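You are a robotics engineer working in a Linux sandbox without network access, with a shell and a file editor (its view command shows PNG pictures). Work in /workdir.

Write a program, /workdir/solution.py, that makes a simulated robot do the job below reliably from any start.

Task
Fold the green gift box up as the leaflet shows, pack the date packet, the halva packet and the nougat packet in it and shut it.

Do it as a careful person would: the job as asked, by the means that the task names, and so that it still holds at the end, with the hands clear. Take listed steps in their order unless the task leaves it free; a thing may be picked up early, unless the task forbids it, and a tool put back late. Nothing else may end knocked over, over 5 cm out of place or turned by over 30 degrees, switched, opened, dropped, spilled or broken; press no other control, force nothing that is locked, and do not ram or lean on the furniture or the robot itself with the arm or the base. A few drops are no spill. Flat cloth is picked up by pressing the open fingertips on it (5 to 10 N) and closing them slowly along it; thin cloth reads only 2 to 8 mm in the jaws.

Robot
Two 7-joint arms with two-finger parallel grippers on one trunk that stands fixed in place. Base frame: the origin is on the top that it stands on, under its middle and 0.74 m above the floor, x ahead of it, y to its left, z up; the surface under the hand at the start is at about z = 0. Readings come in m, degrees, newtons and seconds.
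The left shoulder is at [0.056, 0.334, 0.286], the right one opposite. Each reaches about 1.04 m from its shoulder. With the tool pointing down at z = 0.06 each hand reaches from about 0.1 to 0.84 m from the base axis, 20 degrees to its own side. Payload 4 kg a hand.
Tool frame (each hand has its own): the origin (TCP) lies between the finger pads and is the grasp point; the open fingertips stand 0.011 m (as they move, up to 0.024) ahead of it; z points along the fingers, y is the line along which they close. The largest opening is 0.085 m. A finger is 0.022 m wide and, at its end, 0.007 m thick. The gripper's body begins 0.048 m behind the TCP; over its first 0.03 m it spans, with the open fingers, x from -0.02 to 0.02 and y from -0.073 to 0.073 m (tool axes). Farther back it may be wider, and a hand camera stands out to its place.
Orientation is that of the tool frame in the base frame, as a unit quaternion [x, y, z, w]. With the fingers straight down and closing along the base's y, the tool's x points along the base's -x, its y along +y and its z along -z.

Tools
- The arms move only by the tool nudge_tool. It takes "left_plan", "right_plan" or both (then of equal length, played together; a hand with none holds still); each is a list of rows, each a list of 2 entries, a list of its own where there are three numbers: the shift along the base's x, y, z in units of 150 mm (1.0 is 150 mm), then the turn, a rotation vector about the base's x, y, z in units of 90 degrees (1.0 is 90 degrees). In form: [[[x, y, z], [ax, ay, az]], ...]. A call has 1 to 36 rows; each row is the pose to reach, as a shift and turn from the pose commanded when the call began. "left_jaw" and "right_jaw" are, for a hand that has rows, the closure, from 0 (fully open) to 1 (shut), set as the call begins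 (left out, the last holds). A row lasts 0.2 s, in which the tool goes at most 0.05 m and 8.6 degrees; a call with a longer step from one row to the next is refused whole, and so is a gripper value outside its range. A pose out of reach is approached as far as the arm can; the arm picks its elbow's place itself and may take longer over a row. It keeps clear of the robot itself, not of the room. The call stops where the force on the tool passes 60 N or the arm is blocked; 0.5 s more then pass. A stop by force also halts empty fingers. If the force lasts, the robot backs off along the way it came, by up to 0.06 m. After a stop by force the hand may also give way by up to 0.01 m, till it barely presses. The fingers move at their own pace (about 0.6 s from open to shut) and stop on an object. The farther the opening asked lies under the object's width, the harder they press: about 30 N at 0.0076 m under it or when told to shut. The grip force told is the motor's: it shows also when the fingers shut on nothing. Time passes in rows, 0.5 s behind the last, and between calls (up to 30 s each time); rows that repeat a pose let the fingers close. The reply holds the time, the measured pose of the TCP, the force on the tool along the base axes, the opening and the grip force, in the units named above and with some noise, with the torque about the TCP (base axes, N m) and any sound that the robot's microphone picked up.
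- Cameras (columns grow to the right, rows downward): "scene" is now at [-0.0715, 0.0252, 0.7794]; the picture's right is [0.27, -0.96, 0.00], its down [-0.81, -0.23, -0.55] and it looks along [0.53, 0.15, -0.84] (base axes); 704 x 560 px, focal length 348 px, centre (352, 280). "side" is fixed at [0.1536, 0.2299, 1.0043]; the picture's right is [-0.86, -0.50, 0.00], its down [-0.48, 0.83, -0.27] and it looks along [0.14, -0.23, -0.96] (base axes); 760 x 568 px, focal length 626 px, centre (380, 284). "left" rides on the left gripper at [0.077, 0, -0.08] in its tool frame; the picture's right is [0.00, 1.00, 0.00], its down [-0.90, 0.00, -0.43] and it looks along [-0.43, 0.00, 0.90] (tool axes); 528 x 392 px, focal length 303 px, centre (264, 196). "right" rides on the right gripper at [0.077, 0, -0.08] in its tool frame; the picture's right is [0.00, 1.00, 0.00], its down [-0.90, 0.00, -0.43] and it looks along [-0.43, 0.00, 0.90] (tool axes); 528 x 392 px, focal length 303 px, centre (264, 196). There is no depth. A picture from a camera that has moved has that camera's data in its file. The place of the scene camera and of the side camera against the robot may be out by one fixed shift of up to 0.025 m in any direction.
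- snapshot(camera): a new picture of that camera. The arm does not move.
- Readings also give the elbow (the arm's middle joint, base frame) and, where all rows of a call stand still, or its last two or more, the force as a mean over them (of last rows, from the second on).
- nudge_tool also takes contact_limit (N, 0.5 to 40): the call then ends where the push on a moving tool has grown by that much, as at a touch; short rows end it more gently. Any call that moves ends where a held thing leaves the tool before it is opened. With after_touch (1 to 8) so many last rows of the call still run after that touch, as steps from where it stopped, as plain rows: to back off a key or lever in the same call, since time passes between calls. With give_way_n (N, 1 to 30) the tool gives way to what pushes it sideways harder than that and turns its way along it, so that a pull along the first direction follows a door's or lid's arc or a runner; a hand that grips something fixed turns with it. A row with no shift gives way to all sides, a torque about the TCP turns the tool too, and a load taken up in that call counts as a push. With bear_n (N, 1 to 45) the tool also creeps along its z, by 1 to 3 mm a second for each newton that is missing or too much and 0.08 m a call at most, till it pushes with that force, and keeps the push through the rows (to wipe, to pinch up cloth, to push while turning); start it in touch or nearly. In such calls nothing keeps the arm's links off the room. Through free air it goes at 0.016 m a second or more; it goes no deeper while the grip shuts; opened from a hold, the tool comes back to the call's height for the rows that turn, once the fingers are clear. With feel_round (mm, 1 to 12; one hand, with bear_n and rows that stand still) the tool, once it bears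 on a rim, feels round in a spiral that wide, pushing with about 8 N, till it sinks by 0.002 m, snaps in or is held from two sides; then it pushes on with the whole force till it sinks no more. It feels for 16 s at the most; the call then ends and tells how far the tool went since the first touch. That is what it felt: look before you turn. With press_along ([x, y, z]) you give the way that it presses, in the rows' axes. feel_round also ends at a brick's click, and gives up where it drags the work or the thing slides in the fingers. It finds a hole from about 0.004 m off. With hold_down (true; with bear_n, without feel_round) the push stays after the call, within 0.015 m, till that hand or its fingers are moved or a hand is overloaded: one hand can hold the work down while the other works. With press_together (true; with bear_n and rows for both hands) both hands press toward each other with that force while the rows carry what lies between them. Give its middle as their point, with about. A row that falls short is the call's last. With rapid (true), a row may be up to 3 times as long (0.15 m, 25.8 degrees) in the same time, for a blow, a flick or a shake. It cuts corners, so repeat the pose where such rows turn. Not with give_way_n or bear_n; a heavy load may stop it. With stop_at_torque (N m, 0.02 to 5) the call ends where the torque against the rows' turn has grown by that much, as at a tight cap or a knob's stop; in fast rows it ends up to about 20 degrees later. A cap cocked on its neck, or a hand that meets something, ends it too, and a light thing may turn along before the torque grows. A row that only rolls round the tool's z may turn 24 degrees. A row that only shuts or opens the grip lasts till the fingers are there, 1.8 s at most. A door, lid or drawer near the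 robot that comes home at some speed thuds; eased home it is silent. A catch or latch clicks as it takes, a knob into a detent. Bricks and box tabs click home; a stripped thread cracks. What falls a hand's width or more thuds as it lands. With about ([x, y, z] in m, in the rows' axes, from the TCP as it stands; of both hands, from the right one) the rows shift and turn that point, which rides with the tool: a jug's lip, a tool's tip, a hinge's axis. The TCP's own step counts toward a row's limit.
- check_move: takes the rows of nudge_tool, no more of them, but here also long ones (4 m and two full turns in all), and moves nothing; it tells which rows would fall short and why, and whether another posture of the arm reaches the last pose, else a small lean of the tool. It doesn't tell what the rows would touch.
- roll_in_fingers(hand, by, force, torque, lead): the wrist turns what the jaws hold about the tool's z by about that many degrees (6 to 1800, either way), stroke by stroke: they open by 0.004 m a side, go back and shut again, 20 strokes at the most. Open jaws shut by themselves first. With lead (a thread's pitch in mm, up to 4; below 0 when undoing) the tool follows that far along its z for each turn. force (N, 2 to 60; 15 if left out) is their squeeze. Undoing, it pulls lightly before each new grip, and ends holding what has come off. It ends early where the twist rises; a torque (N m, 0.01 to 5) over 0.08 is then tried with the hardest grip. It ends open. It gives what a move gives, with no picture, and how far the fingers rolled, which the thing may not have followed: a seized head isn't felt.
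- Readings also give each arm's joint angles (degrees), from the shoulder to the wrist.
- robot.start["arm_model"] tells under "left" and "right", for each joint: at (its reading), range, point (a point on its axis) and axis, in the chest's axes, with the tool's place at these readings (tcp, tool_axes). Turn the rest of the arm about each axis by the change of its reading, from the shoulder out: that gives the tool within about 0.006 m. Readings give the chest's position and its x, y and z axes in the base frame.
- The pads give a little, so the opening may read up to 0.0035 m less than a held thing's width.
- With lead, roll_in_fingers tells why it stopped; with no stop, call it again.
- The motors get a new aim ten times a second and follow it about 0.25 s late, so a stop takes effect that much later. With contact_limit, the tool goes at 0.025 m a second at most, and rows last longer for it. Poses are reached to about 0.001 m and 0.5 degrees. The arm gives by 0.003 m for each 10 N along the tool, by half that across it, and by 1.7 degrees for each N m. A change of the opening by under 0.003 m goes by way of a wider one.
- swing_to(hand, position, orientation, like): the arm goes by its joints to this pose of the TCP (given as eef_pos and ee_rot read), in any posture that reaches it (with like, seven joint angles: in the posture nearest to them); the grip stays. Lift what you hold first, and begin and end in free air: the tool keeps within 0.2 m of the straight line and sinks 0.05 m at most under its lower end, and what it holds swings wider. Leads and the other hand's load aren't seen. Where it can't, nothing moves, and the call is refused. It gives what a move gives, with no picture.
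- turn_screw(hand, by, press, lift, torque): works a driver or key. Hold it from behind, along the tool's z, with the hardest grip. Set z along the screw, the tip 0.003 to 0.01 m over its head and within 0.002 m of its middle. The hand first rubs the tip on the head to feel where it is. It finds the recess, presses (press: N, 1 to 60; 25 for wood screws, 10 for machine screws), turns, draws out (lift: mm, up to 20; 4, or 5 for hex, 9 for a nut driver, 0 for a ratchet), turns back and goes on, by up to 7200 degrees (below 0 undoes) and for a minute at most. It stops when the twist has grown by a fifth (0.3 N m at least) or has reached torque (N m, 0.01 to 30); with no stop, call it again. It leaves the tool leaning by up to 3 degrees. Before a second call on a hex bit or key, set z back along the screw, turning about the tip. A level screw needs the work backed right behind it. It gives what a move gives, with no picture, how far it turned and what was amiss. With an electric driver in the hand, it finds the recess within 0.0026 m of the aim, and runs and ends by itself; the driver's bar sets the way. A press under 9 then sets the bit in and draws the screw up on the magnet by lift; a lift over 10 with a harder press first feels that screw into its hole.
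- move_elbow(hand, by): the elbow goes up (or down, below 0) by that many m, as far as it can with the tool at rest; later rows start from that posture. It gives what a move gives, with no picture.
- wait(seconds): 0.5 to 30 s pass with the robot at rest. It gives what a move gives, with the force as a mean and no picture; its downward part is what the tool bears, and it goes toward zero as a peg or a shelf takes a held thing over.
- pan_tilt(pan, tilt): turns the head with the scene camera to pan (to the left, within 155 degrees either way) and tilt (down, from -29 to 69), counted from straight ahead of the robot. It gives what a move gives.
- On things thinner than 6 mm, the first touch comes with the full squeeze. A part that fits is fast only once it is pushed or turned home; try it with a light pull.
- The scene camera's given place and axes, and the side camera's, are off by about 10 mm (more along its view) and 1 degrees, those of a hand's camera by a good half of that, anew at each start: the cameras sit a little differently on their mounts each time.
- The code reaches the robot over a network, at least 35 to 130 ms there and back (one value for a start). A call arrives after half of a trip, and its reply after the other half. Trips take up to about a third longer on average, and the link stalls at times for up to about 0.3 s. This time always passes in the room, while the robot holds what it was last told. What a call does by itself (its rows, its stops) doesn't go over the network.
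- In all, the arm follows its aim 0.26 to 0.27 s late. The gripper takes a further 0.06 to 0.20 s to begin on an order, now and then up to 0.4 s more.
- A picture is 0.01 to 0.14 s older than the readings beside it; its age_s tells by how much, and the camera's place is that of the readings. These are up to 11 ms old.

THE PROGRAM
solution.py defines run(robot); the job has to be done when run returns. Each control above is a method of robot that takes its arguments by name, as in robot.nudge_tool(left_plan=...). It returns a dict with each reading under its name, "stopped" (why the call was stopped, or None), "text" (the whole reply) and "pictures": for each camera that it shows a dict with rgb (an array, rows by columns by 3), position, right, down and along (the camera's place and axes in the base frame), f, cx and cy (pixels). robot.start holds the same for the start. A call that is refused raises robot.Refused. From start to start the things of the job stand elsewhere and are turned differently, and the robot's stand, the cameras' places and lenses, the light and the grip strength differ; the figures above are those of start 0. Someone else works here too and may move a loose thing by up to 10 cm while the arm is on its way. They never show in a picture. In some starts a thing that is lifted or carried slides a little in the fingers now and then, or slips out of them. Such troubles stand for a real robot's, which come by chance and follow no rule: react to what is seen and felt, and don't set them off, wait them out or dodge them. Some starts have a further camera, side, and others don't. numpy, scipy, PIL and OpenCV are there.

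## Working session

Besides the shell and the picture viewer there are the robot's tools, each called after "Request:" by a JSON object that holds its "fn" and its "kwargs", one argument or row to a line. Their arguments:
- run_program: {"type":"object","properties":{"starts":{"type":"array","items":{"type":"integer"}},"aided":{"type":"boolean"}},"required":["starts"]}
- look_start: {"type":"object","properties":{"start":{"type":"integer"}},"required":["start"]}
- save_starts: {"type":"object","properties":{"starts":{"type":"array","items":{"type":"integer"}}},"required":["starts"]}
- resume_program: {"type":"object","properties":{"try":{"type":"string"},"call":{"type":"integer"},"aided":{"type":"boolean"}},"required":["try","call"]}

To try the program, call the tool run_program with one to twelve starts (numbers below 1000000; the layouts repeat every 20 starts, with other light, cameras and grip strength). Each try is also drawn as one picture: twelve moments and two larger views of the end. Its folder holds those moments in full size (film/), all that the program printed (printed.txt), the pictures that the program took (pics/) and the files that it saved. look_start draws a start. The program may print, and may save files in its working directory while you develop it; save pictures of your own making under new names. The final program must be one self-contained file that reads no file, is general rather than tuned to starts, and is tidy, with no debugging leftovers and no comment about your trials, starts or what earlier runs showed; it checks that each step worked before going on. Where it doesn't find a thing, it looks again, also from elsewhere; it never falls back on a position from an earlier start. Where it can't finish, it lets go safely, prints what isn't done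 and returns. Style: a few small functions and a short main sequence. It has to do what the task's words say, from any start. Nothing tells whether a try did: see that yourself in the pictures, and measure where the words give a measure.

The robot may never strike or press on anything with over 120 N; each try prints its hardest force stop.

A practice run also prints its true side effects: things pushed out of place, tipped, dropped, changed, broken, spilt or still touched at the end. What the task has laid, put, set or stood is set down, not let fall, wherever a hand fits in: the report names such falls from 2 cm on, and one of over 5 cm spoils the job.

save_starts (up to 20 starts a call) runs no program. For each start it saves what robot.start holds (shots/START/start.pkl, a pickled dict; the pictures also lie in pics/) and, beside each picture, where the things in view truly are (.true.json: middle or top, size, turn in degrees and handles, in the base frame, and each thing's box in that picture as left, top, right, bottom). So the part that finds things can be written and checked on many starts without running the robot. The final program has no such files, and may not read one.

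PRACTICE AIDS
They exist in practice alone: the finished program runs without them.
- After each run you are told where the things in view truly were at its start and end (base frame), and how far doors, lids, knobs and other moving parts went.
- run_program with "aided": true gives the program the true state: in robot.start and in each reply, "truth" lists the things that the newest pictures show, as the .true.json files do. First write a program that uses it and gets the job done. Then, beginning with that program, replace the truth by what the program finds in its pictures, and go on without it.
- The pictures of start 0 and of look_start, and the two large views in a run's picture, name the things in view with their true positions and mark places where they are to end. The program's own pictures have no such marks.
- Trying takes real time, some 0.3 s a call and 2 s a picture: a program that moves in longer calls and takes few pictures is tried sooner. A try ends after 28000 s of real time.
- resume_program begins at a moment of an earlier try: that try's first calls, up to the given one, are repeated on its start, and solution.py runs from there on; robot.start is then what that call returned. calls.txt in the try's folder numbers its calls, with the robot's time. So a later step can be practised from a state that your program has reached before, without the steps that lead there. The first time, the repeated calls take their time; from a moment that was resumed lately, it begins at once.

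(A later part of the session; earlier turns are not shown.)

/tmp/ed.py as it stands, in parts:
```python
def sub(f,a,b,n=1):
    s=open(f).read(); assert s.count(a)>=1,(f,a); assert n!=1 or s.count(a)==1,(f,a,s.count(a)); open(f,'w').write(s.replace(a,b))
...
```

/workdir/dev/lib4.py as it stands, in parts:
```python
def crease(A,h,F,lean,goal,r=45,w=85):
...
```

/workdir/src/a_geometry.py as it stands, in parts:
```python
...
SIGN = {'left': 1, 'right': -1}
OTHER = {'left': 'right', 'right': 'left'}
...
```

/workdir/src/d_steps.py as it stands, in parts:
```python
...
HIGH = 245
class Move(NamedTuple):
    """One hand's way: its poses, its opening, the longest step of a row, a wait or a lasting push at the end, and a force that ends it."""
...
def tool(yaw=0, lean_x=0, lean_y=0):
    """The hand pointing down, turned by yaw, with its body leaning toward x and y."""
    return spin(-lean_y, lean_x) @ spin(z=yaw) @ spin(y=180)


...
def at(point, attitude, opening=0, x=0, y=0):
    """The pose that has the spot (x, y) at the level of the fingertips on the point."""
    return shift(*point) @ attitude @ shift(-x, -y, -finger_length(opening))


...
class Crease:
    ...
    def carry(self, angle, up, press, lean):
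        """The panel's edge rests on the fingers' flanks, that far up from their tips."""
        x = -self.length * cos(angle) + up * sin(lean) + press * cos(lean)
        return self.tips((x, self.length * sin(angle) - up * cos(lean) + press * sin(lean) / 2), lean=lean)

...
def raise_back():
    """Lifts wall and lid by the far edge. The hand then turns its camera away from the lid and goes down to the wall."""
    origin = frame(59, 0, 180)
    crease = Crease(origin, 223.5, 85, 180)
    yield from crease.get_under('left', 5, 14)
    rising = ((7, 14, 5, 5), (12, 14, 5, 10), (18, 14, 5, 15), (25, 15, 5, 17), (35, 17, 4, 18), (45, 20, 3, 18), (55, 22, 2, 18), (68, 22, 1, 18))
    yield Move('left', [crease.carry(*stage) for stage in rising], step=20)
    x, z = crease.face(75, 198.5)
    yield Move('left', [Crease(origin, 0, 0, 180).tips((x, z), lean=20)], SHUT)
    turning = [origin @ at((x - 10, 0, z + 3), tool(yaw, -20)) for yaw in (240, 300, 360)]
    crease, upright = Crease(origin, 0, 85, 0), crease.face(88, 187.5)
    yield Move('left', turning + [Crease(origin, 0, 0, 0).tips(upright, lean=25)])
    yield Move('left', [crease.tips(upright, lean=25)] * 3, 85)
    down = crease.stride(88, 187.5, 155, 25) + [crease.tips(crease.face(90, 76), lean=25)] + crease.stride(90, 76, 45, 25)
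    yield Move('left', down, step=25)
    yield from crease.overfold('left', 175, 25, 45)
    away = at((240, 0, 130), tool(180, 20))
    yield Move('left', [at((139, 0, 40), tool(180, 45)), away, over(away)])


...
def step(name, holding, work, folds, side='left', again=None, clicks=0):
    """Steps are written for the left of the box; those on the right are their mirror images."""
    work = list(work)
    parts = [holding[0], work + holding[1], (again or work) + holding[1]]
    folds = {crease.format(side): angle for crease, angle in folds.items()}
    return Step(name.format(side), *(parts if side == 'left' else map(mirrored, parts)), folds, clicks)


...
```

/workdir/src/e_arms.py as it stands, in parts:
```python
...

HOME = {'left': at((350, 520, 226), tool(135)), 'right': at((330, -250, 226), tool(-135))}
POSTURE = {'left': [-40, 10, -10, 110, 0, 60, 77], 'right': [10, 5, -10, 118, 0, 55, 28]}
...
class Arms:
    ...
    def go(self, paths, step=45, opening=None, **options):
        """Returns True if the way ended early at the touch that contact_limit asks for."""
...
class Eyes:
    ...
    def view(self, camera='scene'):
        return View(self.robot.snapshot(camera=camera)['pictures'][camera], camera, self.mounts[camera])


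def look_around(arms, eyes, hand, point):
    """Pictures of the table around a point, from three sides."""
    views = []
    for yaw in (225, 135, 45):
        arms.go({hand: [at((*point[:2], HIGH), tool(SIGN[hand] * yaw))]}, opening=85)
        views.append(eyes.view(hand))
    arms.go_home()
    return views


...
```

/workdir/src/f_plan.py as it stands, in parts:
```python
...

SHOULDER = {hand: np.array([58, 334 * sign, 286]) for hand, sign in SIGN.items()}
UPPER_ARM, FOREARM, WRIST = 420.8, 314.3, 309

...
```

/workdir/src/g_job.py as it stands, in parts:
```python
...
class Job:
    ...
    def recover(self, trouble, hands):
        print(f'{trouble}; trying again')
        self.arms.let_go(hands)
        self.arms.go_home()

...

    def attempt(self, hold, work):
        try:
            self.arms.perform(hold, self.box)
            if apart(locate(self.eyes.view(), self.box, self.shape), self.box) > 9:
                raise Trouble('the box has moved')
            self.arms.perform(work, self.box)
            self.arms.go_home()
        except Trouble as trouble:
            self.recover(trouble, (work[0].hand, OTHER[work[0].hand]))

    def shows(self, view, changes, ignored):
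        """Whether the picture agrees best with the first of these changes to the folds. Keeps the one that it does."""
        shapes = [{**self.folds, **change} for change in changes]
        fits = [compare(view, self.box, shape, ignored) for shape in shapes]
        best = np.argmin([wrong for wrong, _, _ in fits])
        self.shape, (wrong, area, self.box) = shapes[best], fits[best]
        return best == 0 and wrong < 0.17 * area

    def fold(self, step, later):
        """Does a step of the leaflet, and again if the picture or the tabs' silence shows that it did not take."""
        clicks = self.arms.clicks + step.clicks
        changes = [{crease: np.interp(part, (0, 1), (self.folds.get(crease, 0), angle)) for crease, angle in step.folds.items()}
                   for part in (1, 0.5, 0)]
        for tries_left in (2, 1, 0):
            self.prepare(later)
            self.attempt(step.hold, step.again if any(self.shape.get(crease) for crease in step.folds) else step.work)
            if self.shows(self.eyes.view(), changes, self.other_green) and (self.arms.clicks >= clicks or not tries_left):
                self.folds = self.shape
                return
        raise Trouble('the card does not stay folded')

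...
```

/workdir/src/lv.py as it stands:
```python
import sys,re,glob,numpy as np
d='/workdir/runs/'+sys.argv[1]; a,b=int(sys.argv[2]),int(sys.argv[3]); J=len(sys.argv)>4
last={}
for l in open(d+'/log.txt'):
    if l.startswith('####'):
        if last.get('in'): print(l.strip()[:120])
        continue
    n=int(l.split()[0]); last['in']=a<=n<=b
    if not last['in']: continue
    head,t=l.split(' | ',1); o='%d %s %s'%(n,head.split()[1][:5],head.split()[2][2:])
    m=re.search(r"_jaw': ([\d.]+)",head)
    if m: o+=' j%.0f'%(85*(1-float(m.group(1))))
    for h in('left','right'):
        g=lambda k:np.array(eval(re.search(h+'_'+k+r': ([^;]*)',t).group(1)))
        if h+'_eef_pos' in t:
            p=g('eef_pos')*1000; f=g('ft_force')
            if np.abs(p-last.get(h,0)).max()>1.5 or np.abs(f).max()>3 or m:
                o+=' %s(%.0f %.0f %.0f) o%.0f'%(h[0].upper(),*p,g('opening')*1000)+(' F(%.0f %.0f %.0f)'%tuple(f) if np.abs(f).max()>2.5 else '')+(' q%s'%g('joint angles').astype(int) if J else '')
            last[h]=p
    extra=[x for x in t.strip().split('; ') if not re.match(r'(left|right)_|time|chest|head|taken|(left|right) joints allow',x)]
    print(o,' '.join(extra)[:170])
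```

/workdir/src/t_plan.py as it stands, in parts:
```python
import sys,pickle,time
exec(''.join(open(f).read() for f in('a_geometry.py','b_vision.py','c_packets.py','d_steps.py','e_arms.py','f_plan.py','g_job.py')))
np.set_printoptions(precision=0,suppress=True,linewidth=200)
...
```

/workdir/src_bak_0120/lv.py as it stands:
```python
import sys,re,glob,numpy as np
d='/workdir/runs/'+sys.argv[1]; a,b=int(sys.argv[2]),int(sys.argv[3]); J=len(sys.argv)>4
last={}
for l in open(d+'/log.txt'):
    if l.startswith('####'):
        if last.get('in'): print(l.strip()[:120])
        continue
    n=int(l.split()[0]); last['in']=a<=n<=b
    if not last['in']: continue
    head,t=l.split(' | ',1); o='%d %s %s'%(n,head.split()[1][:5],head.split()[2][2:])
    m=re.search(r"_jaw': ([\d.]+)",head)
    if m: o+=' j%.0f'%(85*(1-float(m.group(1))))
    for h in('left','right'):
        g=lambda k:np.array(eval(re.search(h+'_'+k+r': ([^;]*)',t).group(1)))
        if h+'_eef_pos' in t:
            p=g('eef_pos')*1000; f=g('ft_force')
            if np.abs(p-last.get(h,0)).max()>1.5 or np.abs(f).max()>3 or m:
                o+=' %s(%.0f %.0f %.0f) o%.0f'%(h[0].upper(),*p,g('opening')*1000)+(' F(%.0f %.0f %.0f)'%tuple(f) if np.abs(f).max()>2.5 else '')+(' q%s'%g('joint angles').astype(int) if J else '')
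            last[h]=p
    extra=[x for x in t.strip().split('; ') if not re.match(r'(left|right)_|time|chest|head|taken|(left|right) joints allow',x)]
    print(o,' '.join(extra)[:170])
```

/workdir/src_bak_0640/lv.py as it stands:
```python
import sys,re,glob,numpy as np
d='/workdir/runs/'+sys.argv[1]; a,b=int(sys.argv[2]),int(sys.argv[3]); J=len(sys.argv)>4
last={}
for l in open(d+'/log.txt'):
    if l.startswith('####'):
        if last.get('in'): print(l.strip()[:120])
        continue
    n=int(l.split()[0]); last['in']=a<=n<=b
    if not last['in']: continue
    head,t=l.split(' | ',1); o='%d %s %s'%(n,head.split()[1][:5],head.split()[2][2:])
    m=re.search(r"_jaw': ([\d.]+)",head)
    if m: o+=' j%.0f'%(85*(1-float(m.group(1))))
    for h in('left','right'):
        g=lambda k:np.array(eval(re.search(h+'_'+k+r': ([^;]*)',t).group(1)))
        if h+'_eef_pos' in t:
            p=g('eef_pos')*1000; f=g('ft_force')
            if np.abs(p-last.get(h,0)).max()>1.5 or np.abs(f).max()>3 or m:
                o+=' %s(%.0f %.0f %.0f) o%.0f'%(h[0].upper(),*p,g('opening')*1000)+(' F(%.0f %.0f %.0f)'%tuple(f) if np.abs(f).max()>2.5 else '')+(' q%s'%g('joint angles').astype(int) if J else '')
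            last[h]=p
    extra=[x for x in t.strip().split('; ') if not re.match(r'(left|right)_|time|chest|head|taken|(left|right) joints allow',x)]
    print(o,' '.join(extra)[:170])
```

```bash
cd /workdir/src; cat ../runs/065_start73/printed.txt | cut -c1-250; grep "####" ../runs/065_start73/log.txt | cut -c1-120; n=$(grep "#### .*raise the front" ../runs/065_start73/log.txt | cut -d' ' -f2); python3 lv.py 065_start73 $n $((n+20)) | cut -c1-200
```

```text
  27 search nougat (93 62 17)
  39 grip date left 0.90 (-0.2 -1.0 0.0)
  38 aside date (170 0 -60) 1.1
  58 grip nougat right 0.84 (0.5 -0.1 0.0)
  57 aside nougat (90 80 -150) 0.0
  77 grip halva right 0.83 (-0.1 -0.5 -1.0)
  76 aside halva (110 160 -30) 0.9
Stopped: the card does not stay folded. Not done: raise the back wall, fold the left ears in, fold the right ears in, fold the right side, fold the left side, fold the left wing, fold the right wing, fold the flap, pack the date packet, pack the halv
#### search nougat (93 62 17)
#### 37 t75 look at the table: (354 125 33) e(-1.6 0.4 -0.0)  () c0 
#### grip date left 0.90 (-0.2 -1.0 0.0)
#### aside date (170 0 -60) 1.1
#### grip nougat right 0.84 (0.5 -0.1 0.0)
#### aside nougat (90 80 -150) 0.0
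#### grip halva right 0.83 (-0.1 -0.5 -1.0)
#### aside halva (110 160 -30) 0.9
#### tow (330 180 36) off (-0 -11 2)
#### 125 t314 raise the front wall: (340 173 38) e(-2.6 0.6 0.3) fw=92 lfe=-31 rfe=-31 (137 791 2018 10556) c0 
#### end
125 snaps None 
#### 125 t314 raise the front wall: (340 173 38) e(-2.6 0.6 0.3) fw=92 lfe=-31 rfe=-31 (137 791 2018 10556) c0
126 snaps None 
127 nudge 330.6 j4 L(350 520 250) o4 R(318 156 244) o4 
128 nudge 333.0 j4 L(350 520 250) o4 R(315 155 56) o4 
129 nudge 334.0 R(316 155 31) o4 
130 nudge 335.8 R(317 156 27) o1 F(-4 -7 28) 
131 snaps None 
132 nudge 340.9 j85 L(579 358 20) o85 R(317 156 27) o1 F(-5 -8 29) 
133 nudge 344.7 L(572 352 12) o85 F(3 4 0) R(317 156 27) o1 F(-4 -8 28) 
134 nudge 348.1 L(460 264 201) o85 R(317 156 26) o1 F(-4 -8 29) 
135 nudge 349.4 j4 L(444 251 212) o5 R(317 156 27) o1 F(-4 -8 28) 
136 nudge 354.4 L(443 252 219) o5 R(317 156 27) o1 F(-5 -7 29) 
137 nudge 355.6 L(409 227 208) o5 R(317 156 27) o1 F(-4 -7 28) 
138 nudge 356.8 j85 L(404 223 195) o85 R(317 157 27) o1 F(-3 -7 29) 
139 nudge 361.8 L(403 224 59) o85 R(317 157 27) o1 F(-4 -7 28) 
140 nudge 362.8 L(400 219 52) o85 R(317 157 27) o1 F(-4 -6 28) 
141 nudge 365.0 L(368 194 17) o86 F(6 6 10) R(317 157 27) o1 F(-5 -8 28) 
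142 wait 375.5 L(368 194 17) o86 F(7 7 12) R(317 157 27) o1 F(-4 -7 28) 
143 nudge 377.3 L(413 228 44) o85 R(317 157 26) o1 F(-4 -6 28) 
144 nudge 379.9 L(536 324 246) o85 R(317 157 26) o1 F(-3 -6 27) 
145 nudge 380.9 R(319 157 69) o4 F(2 2 7) stopped in row 3 (right hand): the held thing left the tool the commanded pose is now the measured one
```

```bash
cd /workdir/src; python3 lv.py 071_start117 355 385 | cut -c1-220; python3 lv.py 071_start101 281 305 | cut -c1-220;  python3 lv.py 071_start101 374 405 | cut -c1-220
```

```text
355 snaps None 
#### 355 t890 flap: (313 123 -11) e  (3 4 5) c4
356 snaps None 
357 check None every row is in reach
358 nudge 897.2 j67 L(111 -99 145) o67 R(330 -250 250) o40 
359 snaps None 
360 nudge 898.6 L(112 -100 60) o67 
361 nudge 900.5 L(111 -100 26) o67 
362 nudge 902.3 j36 L(112 -100 26) o45 R(330 -250 250) o40 
#### grip date left
363 nudge 903.7 L(110 -102 116) o35 
364 nudge 905.3 j50 L(112 -102 137) o51 R(330 -250 250) o40 
365 nudge 907.9 j81 L(112 -101 244) o81 R(330 -250 250) o40 
366 nudge 909.7 j55 L(112 -101 244) o81 R(329 -249 272) o55 
367 nudge 911.3 j85 L(112 -101 244) o81 R(328 -250 250) o85 
368 nudge 912.1 
369 nudge 916.9 L(352 520 248) o81 R(330 -250 250) o85 
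370 swing 918.7 L(350 520 250) o81 
371 swing 920.1 
#### recovered
372 snaps None 
373 snaps None 
374 check None every row is in reach
375 nudge 927.7 j67 L(114 -99 144) o67 R(330 -250 250) o85 
376 snaps None 
377 nudge 929.2 L(113 -98 60) o67 
378 nudge 931.2 L(113 -99 24) o67 
379 nudge 933.7 j36 L(113 -100 25) o45 R(330 -250 250) o85 
#### grip date left
380 nudge 935.1 L(113 -99 115) o45 
381 nudge 936.4 L(181 -98 116) o45 
382 nudge 938.2 L(252 24 117) o45 
383 nudge 940.0 L(320 147 117) o45 
384 nudge 940.8 
385 nudge 945.1 L(320 146 30) o45 stopped in row 10 (left hand): the force on the tool changed by as much as was asked the commanded pose now lies on the row's line, as far along as the tool got
281 snaps None 
#### 281 t721 flap: (351 111 -13) e  (0 3 3) c4
282 snaps None 
283 check None every row is in reach
284 nudge 728.0 j67 L(490 330 146) o66 R(330 -249 250) o40 
285 snaps None 
286 nudge 729.4 L(495 334 62) o66 
287 nudge 731.4 L(493 334 26) o66 
288 nudge 733.2 j36 L(493 334 26) o36 R(330 -249 250) o40 
289 nudge 734.8 j51 L(492 334 46) o51 R(330 -249 250) o40 
290 nudge 738.0 j81 L(493 336 245) o81 R(330 -249 250) o40 
291 nudge 739.6 j55 L(493 335 245) o81 R(330 -250 272) o55 
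292 nudge 741.2 j85 L(493 335 245) o81 R(329 -250 250) o85 
293 nudge 742.0 
294 nudge 745.6 L(348 520 250) o81 
295 swing 746.4 L(350 520 250) o81 
296 swing 747.6 
#### recovered
297 snaps None 
298 snaps None 
299 check None every row is in reach
300 nudge 754.0 j67 L(418 308 148) o68 R(330 -250 251) o85 
301 snaps None 
302 nudge 755.3 L(415 312 60) o68 
303 nudge 757.3 L(416 312 28) o68 
304 nudge 759.1 j36 L(416 312 28) o45 R(330 -250 251) o85 
#### grip date left
305 nudge 760.5 L(416 310 117) o45 
374 snaps None 
375 nudge 881.8 j26 L(350 520 250) o3 R(285 97 56) o26 
376 nudge 883.4 j0 L(350 520 250) o3 R(286 97 56) o3 
377 nudge 885.4 R(279 90 56) o3 
378 nudge 888.0 j26 L(350 520 250) o3 R(279 91 246) o26 
379 nudge 888.8 
380 nudge 891.0 R(329 -250 249) o26 
381 swing 891.9 
382 swing 892.8 
#### tow (345 100 -18)
383 snaps None 
384 nudge 898.2 j50 L(384 212 102) o50 R(331 -250 250) o26 
385 nudge 899.0 L(381 203 79) o50 
386 nudge 900.8 L(381 202 76) o51 F(-1 1 13) 
387 snaps None 
388 nudge 904.1 j37 L(381 202 76) o51 F(-2 0 12) R(514 3 179) o37 
389 nudge 907.7 L(381 203 76) o51 F(-2 -0 13) R(333 66 156) o37 F(-3 0 4) 
390 nudge 910.9 L(381 203 76) o50 F(-0 1 10) R(299 77 98) o37 F(-2 1 4) 
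391 nudge 912.1 j56 L(381 203 76) o50 F(-0 0 12) R(293 79 95) o56 
392 nudge 913.9 j76 L(381 203 76) o50 F(-0 0 13) R(282 82 68) o76 F(-2 0 3) 
393 wait 917.5 L(382 203 76) o50 F(-1 -0 13) 
394 nudge 920.1 L(382 203 76) o50 F(1 0 12) R(285 82 246) o76 
395 nudge 921.7 L(383 212 242) o50 
396 nudge 922.5 
397 nudge 926.2 L(348 520 244) o50 R(329 -249 249) o76 
398 swing 927.1 L(350 520 250) o50 
399 swing 928.4 R(331 -249 250) o76 
#### attempt
400 nudge 932.2 j85 L(350 520 250) o50 R(377 -30 268) o85 
401 snaps None 
402 nudge 933.1 
403 nudge 936.9 R(329 -250 252) o85 
404 swing 937.8 
405 swing 939.0 R(330 -250 250) o85 
#### 405 t939 shut: (343 97 -18) e  (2 5 11 30 37 40 32 43) c4
#### end
```

```bash
cd /workdir/src; cat > /tmp/e2.py <<'EOF'
exec(open('/tmp/ed.py').read())
sub('d_steps.py', """    rising = ((7, 14, 5, 5), (12, 14, 5, 10), (18, 14, 5, 15), (25, 15, 5, 17), (35, 17, 4, 18), (45, 20, 3, 18), (55, 22, 2, 18), (68, 22, 1, 18))
    yield Move('left', [crease.carry(*stage) for stage in rising], step=20)
""", """    rising = ((7, 5, 5), (12, 4.5, 10), (18, 4.5, 15), (25, 4, 17), (35, 3.5, 18), (45, 3, 18), (55, 2, 18), (68, 1, 18))
    yield Move('left', [crease.carry(angle, 14, press, lean) for angle, press, lean in rising], step=20)
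""")
sub('e_arms.py', """    views = []
    for yaw in (225, 135, 45):
        arms.go({hand: [at((*point[:2], HIGH), tool(SIGN[hand] * yaw))]}, opening=85)
""", """    views, way = [], np.subtract(point[:2], SHOULDER[hand][:2])
    point = SHOULDER[hand][:2] + way * min(1, 620 / np.linalg.norm(way))
    for yaw in (225, 135, 45):
        arms.go({hand: [at((*point, HIGH), tool(SIGN[hand] * yaw))]}, opening=85)
""")
sub('e_arms.py', '"""Pictures of the table around a point, from three sides."""', '"""Pictures of the table from three sides, as near to a point as the hand reaches."""')
sub('f_plan.py', "SHOULDER = {hand: np.array([58, 334 * sign, 286]) for hand, sign in SIGN.items()}\n", "")
sub('e_arms.py', "HOME = {'left'", "SHOULDER = {hand: np.array([58, 334 * sign, 286]) for hand, sign in SIGN.items()}\nHOME = {'left'")
sub('g_job.py', """    def attempt(self, hold, work):
        try:""", """    def attempt(self, hold, work):
        \"\"\"Holds the box and works on it. Returns whether the moves ran to their end.\"\"\"
        try:""")
sub('g_job.py', """            self.recover(trouble, (work[0].hand, OTHER[work[0].hand]))
""", """            self.recover(trouble, (work[0].hand, OTHER[work[0].hand]))
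            return False
        return True
""")
sub('g_job.py', """            self.attempt(step.hold, step.again if any(self.shape.get(crease) for crease in step.folds) else step.work)
            if self.shows(self.eyes.view(), changes, self.other_green) and (self.arms.clicks >= clicks or not tries_left):
""", """            ended = self.attempt(step.hold, step.again if any(map(self.shape.get, step.folds)) else step.work)
            felt = self.arms.clicks >= clicks if step.clicks else ended
            if self.shows(self.eyes.view(), changes, self.other_green) and (felt or not tries_left):
""")
sub('g_job.py', "and again if the picture or the tabs' silence shows that it did not take.", "and again if it was cut short or the picture or the tabs' silence shows that it did not take.")
EOF
python3 /tmp/e2.py; ./mk.sh z_dev.py; cat t_lib.py t_plan.py; ls ../shots | tr '\n' ' '
```

```text
import sys,pickle,time,json,glob,os,re
from PIL import Image
exec(''.join(open('/workdir/src/'+f).read() for f in('a_geometry.py','b_vision.py','c_packets.py','d_steps.py','e_arms.py','f_plan.py','g_job.py')))
np.set_printoptions(precision=1,suppress=True,linewidth=200)
def rundir(r): return '/workdir/runs/'+r
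def state(r,n=None):
    fs=sorted(glob.glob(rundir(r)+'/state_*.pkl')); fs=[f for f in fs if n is None or int(f.split('_')[-1][:-4])<=n]; return pickle.load(open(fs[-1],'rb'))
def pic(r,name):
    d=rundir(r); j=json.load(open(f'{d}/pics/{name}.json')); j['rgb']=np.array(Image.open(f'{d}/pics/{name}.png').convert('RGB')); cam=name.split('_')[1]
    return View(j,cam,state(r)['mounts'][cam])
def draw(v,box,models,size=330,scale=2,centre=None):
    im=cv2.resize(np.clip(v.rgb,0,255).astype(np.uint8),None,fx=scale,fy=scale,interpolation=cv2.INTER_CUBIC)
    for folds,col in zip(models,((255,0,0),(0,0,255),(255,255,0))):
        for c in faces_seen(v,box,folds).values(): cv2.polylines(im,[np.round((v.project(apply(box,c))+.5)*scale-.5).astype(np.int32)],True,col,1)
    c=(v.project(apply(box,centre or (60,0,30)))*scale).astype(int); im=cv2.copyMakeBorder(im,size,size,size,size,0)
    return im[c[1]:c[1]+2*size,c[0]:c[0]+2*size,::-1]
def shots(r,cam='scene'):
    """call number -> picture name"""
    d=rundir(r); ns=[int(l.split()[0]) for l in open(d+'/log.txt') if re.match(r"\d+ snapshot.*'%s'"%cam,l)]
    fs=sorted(os.path.basename(f)[:-4] for f in glob.glob(d+'/pics/*_%s.png'%cam))
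    return dict(zip(ns,fs[-len(ns):]))
STEPS=[s for st in FOLDING+(SHUTTING,) for s in st]
def fold_shots(r):
    """(step, folds before, box before, view, line) for each finished fold"""
    sh=shots(r); out=[]
    for l in open(rundir(r)+'/log.txt'):
        m=re.match(r'#### (\d+) t\d+ (.*?):',l)
        if m:
            for k,s in enumerate(STEPS):
                if s.name.replace('fold the ','')==m.group(2):
                    n=int(m.group(1)); out.append((s,folded([STEPS[:k]]),state(r,n)['box'],pic(r,sh[max(q for q in sh if q<=n)]),l.strip()))
    return out
import sys,pickle,time
exec(''.join(open(f).read() for f in('a_geometry.py','b_vision.py','c_packets.py','d_steps.py','e_arms.py','f_plan.py','g_job.py')))
np.set_printoptions(precision=0,suppress=True,linewidth=200)
D=pickle.load(open('/tmp/D.pkl','rb')); ims=[]
def maps(n):
    d=D[n]; v=View(d['pic'],'scene',d['mount']); bare=bare_table(v,d['box']); P=[p._replace(pose=d['packets'][p.name]) for p in PACKETS]
    table=cells_under(np.vstack([apply(d['box'],box_points({})),*[apply(p.pose,rectangle(*p.size)) for p in P],[(0,334,0),(0,-334,0)]]))
    return things_on_table(v,d['box'],P),table,P,d['box']
if __name__=='__main__':
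  for n in map(int,sys.argv[1:]):
    J=Job.__new__(Job); J.things,J.table,P,box=maps(n); J.packets={p.name:p for p in P}; t=time.time(); out='%2d %s'%(n,place_of(box))
    costs=[]; cp=choose_place
    def choose_place(*a):
        r=cp(*a); costs.append(choose_place.cost); return r
    places,passed,blocking=plan_stages(box,{},FOLDING+(PACKING,),J.things,P); fin=places[-1],folded(FOLDING); last=choose_place(*fin,SHUTTING,J.things,[])[0]; choose_place=cp; t=time.time()-t
    for a,b,c in zip([box]+places,places+[last],costs): out+=' | %s %.1f'%(place_of(b).astype(int) if not np.allclose(a,b) else '=',c)
    for p in P:
        g=grasp_choices(p,*J.obstacles(p.name,fin),places[-1])[0][0]
        if p.name in blocking or g>1:
            c,m,p=grasp_choices(p,*J.obstacles(p.name,(box,{})))[0]; spot=next(choose_spots(p,m,J.table,passed,*J.obstacles(p.name,(box,{}),fin))); J.packets[p.name]=p._replace(pose=spot)
            out+='\n      %s %s %s %.1f -> %s %.1f then %.1f'%('block' if p.name in blocking else 'awk%.0f'%g,p.name,m.hand,c,place_of(spot),choose_spots.cost,grasp_choices(J.packets[p.name],*J.obstacles(p.name,fin),places[-1])[0][0])
    print(out,'%.0fs'%t,flush=True)
0 1 10 11 12 13 14 15 16 17 18 19 2 3 4 5 6 7 8 9 
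```

Request:
{"fn": "run_program", "kwargs": {
  "starts": [134,130,102,103,104,105]
}}

```text
start 134: the program ran to its end; ended at 1099 s after 456 calls; force stops 1, the hardest at 60 N; side effects: none; picture: runs/074_start134/film.png
truly, at the start (base frame, m): green gift box middle [0.325, 0.358, 0.002], turned -116.0 degrees; date packet middle [0.579, 0.53, 0.011], turned -105.0 degrees; green gift box inside top [0.329, 0.356, 0.003], turned -116.0 degrees; halva packet middle [0.445, 0.074, 0.01], turned -142.0 degrees; nougat packet middle [0.064, 0.185, 0.01], turned 134.0 degrees; tea glass middle [0.42, -0.08, 0.038], turned 0.0 degrees; green gift box left inner wall middle [0.411, 0.53, 0.002], turned to 0.0 degrees (shut 90.0, open 0.0); green gift box left wall top middle [0.396, 0.501, 0.002], turned to 0.0 degrees (shut 90.0, open 0.0); wooden handle bar middle [0.335, 0.0, 0.007], turned 0.0 degrees; green gift box left outer wall middle [0.382, 0.472, 0.002], turned to -0.0 degrees (shut 90.0, open 0.0); green gift box left back ear middle [0.457, 0.428, 0.002], turned to 0.0 degrees (shut 90.0, open 0.0); tea glass middle [0.5, -0.085, 0.038], turned 0.0 degrees; green gift box left front ear middle [0.301, 0.505, 0.002], turned to -0.0 degrees (shut 90.0, open 0.0); brass thumb nut middle [0.495, -0.005, 0.007], turned 0.0 degrees; tea glass middle [0.422, -0.16, 0.038], turned 0.0 degrees; green gift box right lid wing middle [0.434, 0.183, 0.002], turned to 0.0 degrees (shut 90.0, open 0.0)
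truly, at the end (base frame, m): green gift box middle [0.269, 0.197, 0.002], turned -108.0 degrees; date packet middle [0.292, 0.248, 0.014], turned 162.0 degrees; green gift box inside top [0.273, 0.195, 0.003], turned -108.0 degrees; halva packet middle [0.259, 0.145, 0.013], turned -17.0 degrees; nougat packet middle [0.275, 0.193, 0.013], turned 162.0 degrees; tea glass middle [0.42, -0.24, 0.038], turned 0.0 degrees; wooden tea carrier middle [0.29, -0.205, 0.065], turned -90.0 degrees; tea glass middle [0.422, -0.16, 0.038], turned 0.0 degrees; tea glass middle [0.5, -0.245, 0.038], turned 0.0 degrees; green tin middle [0.322, -0.42, 0.029], turned -86.0 degrees; tea infuser middle [0.5, -0.327, 0.039], turned 0.0 degrees; tea glass middle [0.502, -0.165, 0.038], turned 0.0 degrees; tea glass middle [0.42, -0.08, 0.038], turned 0.0 degrees; blue tin middle [0.24, -0.42, 0.029], turned -95.0 degrees; green gift box left wall top middle [0.299, 0.287, 0.06], turned to 90.6 degrees (shut 90.0, open 0.0); tea glass middle [0.5, -0.085, 0.038], turned 0.0 degrees
truly, parts that move: green gift box left inner wall turns from 90 (shut) to 0 (open) degrees: 0 at the start, 0 to 95 on the way, 88.7 at the end; green gift box left wall top turns from 90 (shut) to 0 (open) degrees: 0 at the start, 0 to 98.6 on the way, 90.6 at the end; green gift box left outer wall turns from 90 (shut) to 0 (open) degrees: -0 at the start, -0 to 90.4 on the way, 89.5 at the end; green gift box left back ear turns from 90 (shut) to 0 (open) degrees: 0 at the start, -52.6 to 158 on the way, 89.5 at the end; green gift box left front ear turns from 90 (shut) to 0 (open) degrees: -0 at the start, -53.8 to 156.3 on the way, 89.5 at the end; green gift box right lid wing turns from 90 (shut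) to 0 (open) degrees: 0 at the start, -0.9 to 155.1 on the way, 89.8 at the end; green gift box left lid wing turns from 90 (shut) to 0 (open) degrees: 0 at the start, -0.7 to 157.2 on the way, 93.2 at the end; green gift box back wall turns from 90 (shut) to 0 (open) degrees: -0 at the start, -0 to 153 on the way, 84.6 at the end
  28 aside halva (190 60 -30)
stopped in row 3 (left hand): the force on the tool passed its limit at 60 N (the readings are from after the stop); the commanded pose is now the measured one; trying again
258 t686 left side: (317 284 1) e  (1 7 12) c4 
349 t909 flap: (302 222 -28) e  (3 10 13) c4 
424 t1034 pack nougat: (302 222 -28) e  () c4 
456 t1099 shut: (268 198 -18) e  (2 5 12 30 36 39 32 44) c4 
The box is folded, packed and shut.

start 130: the program ran to its end; ended at 1003 s after 417 calls; force stops 0; side effects: none; picture: runs/074_start130/film.png
truly, at the start (base frame, m): green gift box middle [0.25, 0.214, 0.002], turned -110.0 degrees; date packet middle [0.534, 0.384, 0.011], turned 102.0 degrees; green gift box inside top [0.254, 0.212, 0.003], turned -110.0 degrees; halva packet middle [0.413, -0.046, 0.01], turned -104.0 degrees; nougat packet middle [0.153, -0.043, 0.01], turned 163.0 degrees; green gift box right lid wing middle [0.379, 0.053, 0.002], turned to 0.0 degrees (shut 90.0, open 0.0); green gift box right back ear middle [0.291, 0.071, 0.002], turned to 0.0 degrees (shut 90.0, open 0.0); green gift box lid middle [0.414, 0.155, 0.002], turned to -0.0 degrees (shut 90.0, open 0.0); green gift box left inner wall middle [0.314, 0.394, 0.002], turned to 0.0 degrees (shut 90.0, open 0.0); green gift box tuck flap middle [0.492, 0.128, 0.002], turned to -0.0 degrees (shut 90.0, open 0.0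); green gift box back wall middle [0.333, 0.184, 0.002], turned to -0.0 degrees (shut 90.0, open 0.0); green gift box right outer wall middle [0.207, 0.093, 0.002], turned to -0.0 degrees (shut 90.0, open 0.0); green gift box right wall top middle [0.196, 0.063, 0.002], turned to 0.0 degrees (shut 90.0, open 0.0); green gift box left wall top middle [0.303, 0.364, 0.002], turned to 0.0 degrees (shut 90.0, open 0.0); brass thumb nut middle [0.445, -0.155, 0.007], turned 0.0 degrees; green gift box right inner wall middle [0.186, 0.033, 0.002], turned to 0.0 degrees (shut 90.0, open 0.0)
truly, at the end (base frame, m): green gift box middle [0.318, 0.145, 0.002], turned -109.0 degrees; date packet middle [0.338, 0.195, 0.014], turned -17.0 degrees; green gift box inside top [0.322, 0.144, 0.003], turned -109.0 degrees; halva packet middle [0.307, 0.098, 0.013], turned 159.0 degrees; nougat packet middle [0.322, 0.143, 0.013], turned -19.0 degrees; tea glass middle [0.37, -0.23, 0.038], turned 0.0 degrees; tea glass middle [0.372, -0.31, 0.038], turned 0.0 degrees; tea glass middle [0.45, -0.235, 0.038], turned 0.0 degrees; tea glass middle [0.452, -0.315, 0.038], turned 0.0 degrees; tea glass middle [0.37, -0.39, 0.038], turned 0.0 degrees; wooden handle bar middle [0.285, -0.15, 0.007], turned 0.0 degrees; wooden tea carrier middle [0.24, -0.355, 0.065], turned -90.0 degrees; brass thumb nut middle [0.445, -0.155, 0.007], turned 0.0 degrees; tea glass middle [0.45, -0.395, 0.038], turned 0.0 degrees; tea infuser middle [0.45, -0.477, 0.039], turned 0.0 degrees; green gift box left wall top middle [0.348, 0.235, 0.06], turned to 90.8 degrees (shut 90.0, open 0.0)
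truly, parts that move: green gift box right lid wing turns from 90 (shut) to 0 (open) degrees: 0 at the start, -0.5 to 156 on the way, 92.3 at the end; green gift box right back ear turns from 90 (shut) to 0 (open) degrees: 0 at the start, -53.7 to 157.3 on the way, 89.5 at the end; green gift box lid turns from 90 (shut) to 0 (open) degrees: -0 at the start, -73.9 to 95.5 on the way, 95.4 at the end; green gift box left inner wall turns from 90 (shut) to 0 (open) degrees: 0 at the start, 0 to 98.1 on the way, 88.5 at the end; green gift box tuck flap turns from 90 (shut) to 0 (open) degrees: -0 at the start, -0 to 110.9 on the way, 83.5 at the end; green gift box back wall turns from 90 (shut) to 0 (open) degrees: -0 at the start, -0.1 to 153.4 on the way, 85.2 at the end; green gift box right outer wall turns from 90 (shut) to 0 (open) degrees: -0 at the start, -0 to 90.4 on the way, 89.5 at the end; green gift box right wall top turns from 90 (shut) to 0 (open) degrees: 0 at the start, 0 to 98.3 on the way, 88.3 at the end
219 t601 left side: (330 161 -9) e  (5 11 16) c4 
300 t792 flap: (320 147 -19) e  (1 6 5) c4 
the nougat packet is not in the fingers; trying again
394 t955 pack nougat: (320 148 -19) e  () c4 
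417 t1003 shut: (316 146 -18) e  (1 5 11 30 37 40 32 42) c4 
The box is folded, packed and shut.

start 102: the program ran to its end; ended at 991 s after 418 calls; force stops 0; side effects: none; picture: runs/074_start102/film.png
truly, at the start (base frame, m): green gift box middle [0.288, 0.086, 0.002], turned -91.0 degrees; date packet middle [0.547, 0.312, 0.011], turned 156.0 degrees; green gift box inside top [0.292, 0.086, 0.003], turned -91.0 degrees; halva packet middle [0.446, -0.104, 0.01], turned -162.0 degrees; nougat packet middle [0.091, -0.141, 0.01], turned 163.0 degrees; green gift box left lid wing middle [0.466, 0.191, 0.002], turned to 0.0 degrees (shut 90.0, open 0.0); green gift box left back ear middle [0.377, 0.206, 0.002], turned to 0.0 degrees (shut 90.0, open 0.0); green gift box left inner wall middle [0.291, 0.278, 0.002], turned to 0.0 degrees (shut 90.0, open 0.0); green gift box left wall top middle [0.291, 0.246, 0.002], turned to 0.0 degrees (shut 90.0, open 0.0); green gift box lid middle [0.463, 0.083, 0.002], turned to -0.0 degrees (shut 90.0, open 0.0); green gift box left outer wall middle [0.29, 0.213, 0.002], turned to -0.0 degrees (shut 90.0, open 0.0); green gift box tuck flap middle [0.545, 0.082, 0.002], turned to -0.0 degrees (shut 90.0, open 0.0); green gift box right lid wing middle [0.462, -0.025, 0.002], turned to 0.0 degrees (shut 90.0, open 0.0); green gift box back wall middle [0.376, 0.084, 0.002], turned to -0.0 degrees (shut 90.0, open 0.0); green gift box right back ear middle [0.373, -0.037, 0.002], turned to 0.0 degrees (shut 90.0, open 0.0); brass thumb nut middle [0.495, -0.205, 0.007], turned 0.0 degrees
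truly, at the end (base frame, m): green gift box middle [0.345, 0.098, 0.002], turned -108.0 degrees; date packet middle [0.369, 0.15, 0.014], turned 162.0 degrees; green gift box inside top [0.349, 0.096, 0.003], turned -108.0 degrees; halva packet middle [0.336, 0.046, 0.013], turned 161.0 degrees; nougat packet middle [0.351, 0.096, 0.013], turned 161.0 degrees; tea glass middle [0.42, -0.28, 0.038], turned 0.0 degrees; wooden handle bar middle [0.335, -0.2, 0.007], turned 0.0 degrees; tea glass middle [0.422, -0.36, 0.038], turned 0.0 degrees; tea glass middle [0.5, -0.285, 0.038], turned 0.0 degrees; wooden tea carrier middle [0.29, -0.405, 0.065], turned -90.0 degrees; brass thumb nut middle [0.495, -0.205, 0.007], turned 0.0 degrees; tea glass middle [0.502, -0.365, 0.038], turned 0.0 degrees; tea glass middle [0.42, -0.44, 0.038], turned 0.0 degrees; green gift box right wall top middle [0.316, 0.007, 0.06], turned to 90.6 degrees (shut 90.0, open 0.0); green gift box right back ear middle [0.349, -0.004, 0.031], turned to 89.5 degrees (shut 90.0, open 0.0); green gift box right outer wall middle [0.315, 0.004, 0.031], turned to 89.5 degrees (shut 90.0, open 0.0)
truly, parts that move: green gift box left lid wing turns from 90 (shut) to 0 (open) degrees: 0 at the start, 0 to 155.8 on the way, 92.3 at the end; green gift box left back ear turns from 90 (shut) to 0 (open) degrees: 0 at the start, -51.5 to 155.8 on the way, 89.5 at the end; green gift box left inner wall turns from 90 (shut) to 0 (open) degrees: 0 at the start, 0 to 109 on the way, 88.9 at the end; green gift box left wall top turns from 90 (shut) to 0 (open) degrees: 0 at the start, 0 to 98.4 on the way, 90.4 at the end; green gift box lid turns from 90 (shut) to 0 (open) degrees: -0 at the start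, -73.5 to 95.8 on the way, 95.8 at the end; green gift box left outer wall turns from 90 (shut) to 0 (open) degrees: -0 at the start, -0 to 90.4 on the way, 89.5 at the end; green gift box tuck flap turns from 90 (shut) to 0 (open) degrees: -0 at the start, -0 to 114.3 on the way, 83.2 at the end; green gift box right lid wing turns from 90 (shut) to 0 (open) degrees: 0 at the start, -0.4 to 156.2 on the way, 92.6 at the end
  28 aside halva (410 -120 -120)
236 t628 left side: (349 105 -9) e  (0 7 13) c4 
308 t791 flap: (351 109 -11) e  (5 8 8) c4 
386 t928 pack nougat: (351 109 -11) e  () c4 
418 t991 shut: (346 98 -18) e  (1 3 10 29 34 38 30 42) c4 
The box is folded, packed and shut.

start 103: the program ran to its end; ended at 1081 s after 452 calls; force stops 0; side effects: none; picture: runs/074_start103/film.png
truly, at the start (base frame, m): green gift box middle [0.285, 0.133, 0.002], turned -82.0 degrees; date packet middle [0.495, 0.336, 0.011], turned 30.0 degrees; green gift box inside top [0.289, 0.134, 0.003], turned -82.0 degrees; halva packet middle [0.447, -0.074, 0.01], turned -169.0 degrees; nougat packet middle [0.128, -0.094, 0.01], turned 32.0 degrees; green gift box right back ear middle [0.387, 0.025, 0.002], turned to 0.0 degrees (shut 90.0, open 0.0); green gift box right wall top middle [0.307, -0.025, 0.002], turned to 0.0 degrees (shut 90.0, open 0.0); green gift box right inner wall middle [0.311, -0.057, 0.002], turned to 0.0 degrees (shut 90.0, open 0.0); green gift box right outer wall middle [0.302, 0.007, 0.002], turned to -0.0 degrees (shut 90.0, open 0.0); green gift box right lid wing middle [0.474, 0.049, 0.002], turned to 0.0 degrees (shut 90.0, open 0.0); green gift box right front ear middle [0.216, 0.002, 0.002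], turned to -0.0 degrees (shut 90.0, open 0.0); wooden handle bar middle [0.335, -0.2, 0.007], turned 0.0 degrees; green gift box back wall middle [0.373, 0.145, 0.002], turned to -0.0 degrees (shut 90.0, open 0.0); green gift box left lid wing middle [0.445, 0.264, 0.002], turned to 0.0 degrees (shut 90.0, open 0.0); green gift box lid middle [0.458, 0.156, 0.002], turned to -0.0 degrees (shut 90.0, open 0.0); brass thumb nut middle [0.495, -0.205, 0.007], turned 0.0 degrees
truly, at the end (base frame, m): green gift box middle [0.301, 0.107, 0.002], turned -109.0 degrees; date packet middle [0.326, 0.16, 0.014], turned -18.0 degrees; green gift box inside top [0.305, 0.106, 0.003], turned -109.0 degrees; halva packet middle [0.289, 0.051, 0.013], turned 160.0 degrees; nougat packet middle [0.307, 0.105, 0.013], turned -19.0 degrees; tea glass middle [0.42, -0.28, 0.038], turned 0.0 degrees; wooden handle bar middle [0.335, -0.2, 0.007], turned 0.0 degrees; tea glass middle [0.422, -0.36, 0.038], turned 0.0 degrees; tea glass middle [0.5, -0.285, 0.038], turned 0.0 degrees; wooden tea carrier middle [0.29, -0.405, 0.065], turned -90.0 degrees; brass thumb nut middle [0.495, -0.205, 0.007], turned 0.0 degrees; tea glass middle [0.502, -0.365, 0.038], turned 0.0 degrees; tea glass middle [0.42, -0.44, 0.038], turned 0.0 degrees; green gift box right wall top middle [0.27, 0.017, 0.06], turned to 88.6 degrees (shut 90.0, open 0.0); tea glass middle [0.5, -0.445, 0.038], turned 0.0 degrees; green gift box right back ear middle [0.304, 0.006, 0.031], turned to 89.5 degrees (shut 90.0, open 0.0)
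truly, parts that move: green gift box right back ear turns from 90 (shut) to 0 (open) degrees: 0 at the start, -48.5 to 155.9 on the way, 89.5 at the end; green gift box right wall top turns from 90 (shut) to 0 (open) degrees: 0 at the start, 0 to 98.6 on the way, 88.6 at the end; green gift box right inner wall turns from 90 (shut) to 0 (open) degrees: 0 at the start, 0 to 95.7 on the way, 90.6 at the end; green gift box right outer wall turns from 90 (shut) to 0 (open) degrees: -0 at the start, -0 to 90.4 on the way, 89.5 at the end; green gift box right lid wing turns from 90 (shut) to 0 (open) degrees: 0 at the start, -0.4 to 157.8 on the way, 93.3 at the end; green gift box right front ear turns from 90 (shut) to 0 (open) degrees: -0 at the start, -53.9 to 156.2 on the way, 89.5 at the end; green gift box back wall turns from 90 (shut) to 0 (open) degrees: -0 at the start, -0 to 151.9 on the way, 84.8 at the end; green gift box left lid wing turns from 90 (shut) to 0 (open) degrees: 0 at the start, -0.2 to 155.7 on the way, 92.3 at the end
  28 aside date (510 320 120)
  47 aside halva (470 -40 150)
266 t704 left side: (302 103 -18) e  (1 7 12) c4 
338 t869 flap: (303 110 -19) e  (6 12 15) c4 
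the fingers met something above the nougat packet; trying again
429 t1034 pack nougat: (303 109 -19) e  () c4 
452 t1081 shut: (300 108 -18) e  (1 5 12 30 36 40 32 43) c4 
The box is folded, packed and shut.

start 104: the program ran to its end; ended at 998 s after 426 calls; force stops 0; side effects: none; picture: runs/074_start104/film.png
truly, at the start (base frame, m): green gift box middle [0.302, 0.065, 0.002], turned -64.0 degrees; date packet middle [0.583, 0.28, 0.011], turned 89.0 degrees; green gift box inside top [0.306, 0.067, 0.003], turned -64.0 degrees; halva packet middle [0.471, -0.124, 0.01], turned -109.0 degrees; nougat packet middle [0.104, 0.039, 0.01], turned 99.0 degrees; green gift box right inner wall middle [0.387, -0.107, 0.002], turned to 0.0 degrees (shut 90.0, open 0.0); tea glass middle [0.42, -0.28, 0.038], turned 0.0 degrees; brass thumb nut middle [0.495, -0.205, 0.007], turned 0.0 degrees; green gift box right wall top middle [0.372, -0.078, 0.002], turned to 0.0 degrees (shut 90.0, open 0.0); tea glass middle [0.5, -0.285, 0.038], turned 0.0 degrees; green gift box left lid wing middle [0.412, 0.24, 0.002], turned to 0.0 degrees (shut 90.0, open 0.0); green gift box right outer wall middle [0.358, -0.049, 0.002], turned to -0.0 degrees (shut 90.0, open 0.0); green gift box right back ear middle [0.433, -0.005, 0.002], turned to 0.0 degrees (shut 90.0, open 0.0); wooden handle bar middle [0.335, -0.2, 0.007], turned 0.0 degrees; green gift box tuck flap middle [0.533, 0.179, 0.002], turned to -0.0 degrees (shut 90.0, open 0.0); green gift box lid middle [0.458, 0.142, 0.002], turned to -0.0 degrees (shut 90.0, open 0.0)
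truly, at the end (base frame, m): green gift box middle [0.344, 0.098, 0.002], turned -108.0 degrees; date packet middle [0.364, 0.149, 0.014], turned 163.0 degrees; green gift box inside top [0.347, 0.096, 0.003], turned -108.0 degrees; halva packet middle [0.335, 0.052, 0.013], turned -19.0 degrees; nougat packet middle [0.348, 0.096, 0.013], turned -19.0 degrees; tea glass middle [0.42, -0.28, 0.038], turned 0.0 degrees; wooden handle bar middle [0.335, -0.2, 0.007], turned 0.0 degrees; tea glass middle [0.422, -0.36, 0.038], turned 0.0 degrees; tea glass middle [0.5, -0.285, 0.038], turned 0.0 degrees; wooden tea carrier middle [0.29, -0.405, 0.065], turned -90.0 degrees; brass thumb nut middle [0.495, -0.205, 0.007], turned 0.0 degrees; tea glass middle [0.502, -0.365, 0.038], turned 0.0 degrees; tea glass middle [0.42, -0.44, 0.038], turned 0.0 degrees; green gift box right wall top middle [0.314, 0.007, 0.06], turned to 89.7 degrees (shut 90.0, open 0.0); green gift box right back ear middle [0.348, -0.004, 0.031], turned to 89.5 degrees (shut 90.0, open 0.0); green gift box right outer wall middle [0.313, 0.004, 0.031], turned to 89.5 degrees (shut 90.0, open 0.0)
truly, parts that move: green gift box right inner wall turns from 90 (shut) to 0 (open) degrees: 0 at the start, 0 to 96.3 on the way, 89.6 at the end; green gift box right wall top turns from 90 (shut) to 0 (open) degrees: 0 at the start, 0 to 98.6 on the way, 89.7 at the end; green gift box left lid wing turns from 90 (shut) to 0 (open) degrees: 0 at the start, -0.3 to 155.9 on the way, 92.9 at the end; green gift box right outer wall turns from 90 (shut) to 0 (open) degrees: -0 at the start, -0 to 90.4 on the way, 89.5 at the end; green gift box right back ear turns from 90 (shut) to 0 (open) degrees: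 0 at the start, -49.5 to 157.7 on the way, 89.5 at the end; green gift box tuck flap turns from 90 (shut) to 0 (open) degrees: -0 at the start, -0 to 111.9 on the way, 82.7 at the end; green gift box lid turns from 90 (shut) to 0 (open) degrees: -0 at the start, -72.5 to 96.2 on the way, 96.2 at the end; green gift box right front ear turns from 90 (shut) to 0 (open) degrees: -0 at the start, -59.3 to 158.9 on the way, 89.5 at the end
  28 aside nougat (90 140 -90)
  47 aside date (550 300 -180)
246 t642 left side: (349 103 -10) e  (0 7 13) c4 
318 t805 flap: (350 111 -12) e  (3 7 7) c4 
394 t933 pack nougat: (350 112 -13) e  () c4 
426 t998 shut: (343 99 -18) e  (1 5 10 30 36 39 32 41) c4 
The box is folded, packed and shut.

start 105: the program ran to its end; ended at 1022 s after 452 calls; force stops 0; side effects: none; picture: runs/074_start105/film.png
truly, at the start (base frame, m): green gift box middle [0.334, 0.067, 0.002], turned -81.0 degrees; date packet middle [0.571, 0.318, 0.011], turned -78.0 degrees; green gift box inside top [0.338, 0.068, 0.003], turned -81.0 degrees; halva packet middle [0.543, -0.116, 0.01], turned 134.0 degrees; nougat packet middle [0.171, -0.059, 0.01], turned 75.0 degrees; green gift box right back ear middle [0.438, -0.039, 0.002], turned to 0.0 degrees (shut 90.0, open 0.0); green gift box right inner wall middle [0.363, -0.122, 0.002], turned to 0.0 degrees (shut 90.0, open 0.0); brass thumb nut middle [0.495, -0.205, 0.007], turned 0.0 degrees; green gift box right wall top middle [0.358, -0.091, 0.002], turned to 0.0 degrees (shut 90.0, open 0.0); tea glass middle [0.42, -0.28, 0.038], turned 0.0 degrees; green gift box right outer wall middle [0.353, -0.059, 0.002], turned to -0.0 degrees (shut 90.0, open 0.0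); tea glass middle [0.5, -0.285, 0.038], turned 0.0 degrees; green gift box right lid wing middle [0.524, -0.013, 0.002], turned to 0.0 degrees (shut 90.0, open 0.0); wooden handle bar middle [0.335, -0.2, 0.007], turned 0.0 degrees; green gift box left back ear middle [0.401, 0.2, 0.002], turned to 0.0 degrees (shut 90.0, open 0.0); green gift box left lid wing middle [0.491, 0.201, 0.002], turned to 0.0 degrees (shut 90.0, open 0.0)
truly, at the end (base frame, m): green gift box middle [0.357, 0.066, 0.002], turned -101.0 degrees; date packet middle [0.373, 0.113, 0.014], turned 169.0 degrees; green gift box inside top [0.361, 0.065, 0.003], turned -101.0 degrees; halva packet middle [0.352, 0.007, 0.013], turned 167.0 degrees; nougat packet middle [0.361, 0.062, 0.013], turned 167.0 degrees; tea glass middle [0.42, -0.28, 0.038], turned 0.0 degrees; wooden handle bar middle [0.335, -0.2, 0.007], turned 0.0 degrees; tea glass middle [0.422, -0.36, 0.038], turned 0.0 degrees; tea glass middle [0.5, -0.285, 0.038], turned 0.0 degrees; wooden tea carrier middle [0.29, -0.405, 0.065], turned -90.0 degrees; green gift box right wall top middle [0.339, -0.028, 0.06], turned to 88.0 degrees (shut 90.0, open 0.0); brass thumb nut middle [0.495, -0.205, 0.007], turned 0.0 degrees; tea glass middle [0.502, -0.365, 0.038], turned 0.0 degrees; tea glass middle [0.42, -0.44, 0.038], turned 0.0 degrees; green gift box right outer wall middle [0.338, -0.031, 0.031], turned to 89.5 degrees (shut 90.0, open 0.0); green gift box right back ear middle [0.373, -0.035, 0.031], turned to 89.5 degrees (shut 90.0, open 0.0)
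truly, parts that move: green gift box right back ear turns from 90 (shut) to 0 (open) degrees: 0 at the start, -52.6 to 156.8 on the way, 89.5 at the end; green gift box right inner wall turns from 90 (shut) to 0 (open) degrees: 0 at the start, 0 to 109.3 on the way, 91.3 at the end; green gift box right wall top turns from 90 (shut) to 0 (open) degrees: 0 at the start, 0 to 97.9 on the way, 88 at the end; green gift box right outer wall turns from 90 (shut) to 0 (open) degrees: -0 at the start, -0 to 90.4 on the way, 89.5 at the end; green gift box right lid wing turns from 90 (shut) to 0 (open) degrees: 0 at the start, -0.4 to 153.9 on the way, 91.2 at the end; green gift box left back ear turns from 90 (shut) to 0 (open) degrees: 0 at the start, -52.6 to 157.1 on the way, 89.5 at the end; green gift box left lid wing turns from 90 (shut) to 0 (open) degrees: 0 at the start, -0.4 to 158.4 on the way, 94 at the end; green gift box back wall turns from 90 (shut) to 0 (open) degrees: -0 at the start, -0 to 153 on the way, 84.9 at the end
  27 search halva (543 -115 134)
  201 search halva (588 -38 139)
271 t666 left side: (393 91 -1) e  (4 11 17) c4 
352 t844 flap: (356 62 -12) e  (10 10 11) c4 
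429 t975 pack nougat: (358 66 -12) e  () c4 
452 t1022 shut: (357 66 -11) e  (1 5 11 30 35 38 30 44) c4 
The box is folded, packed and shut.
```

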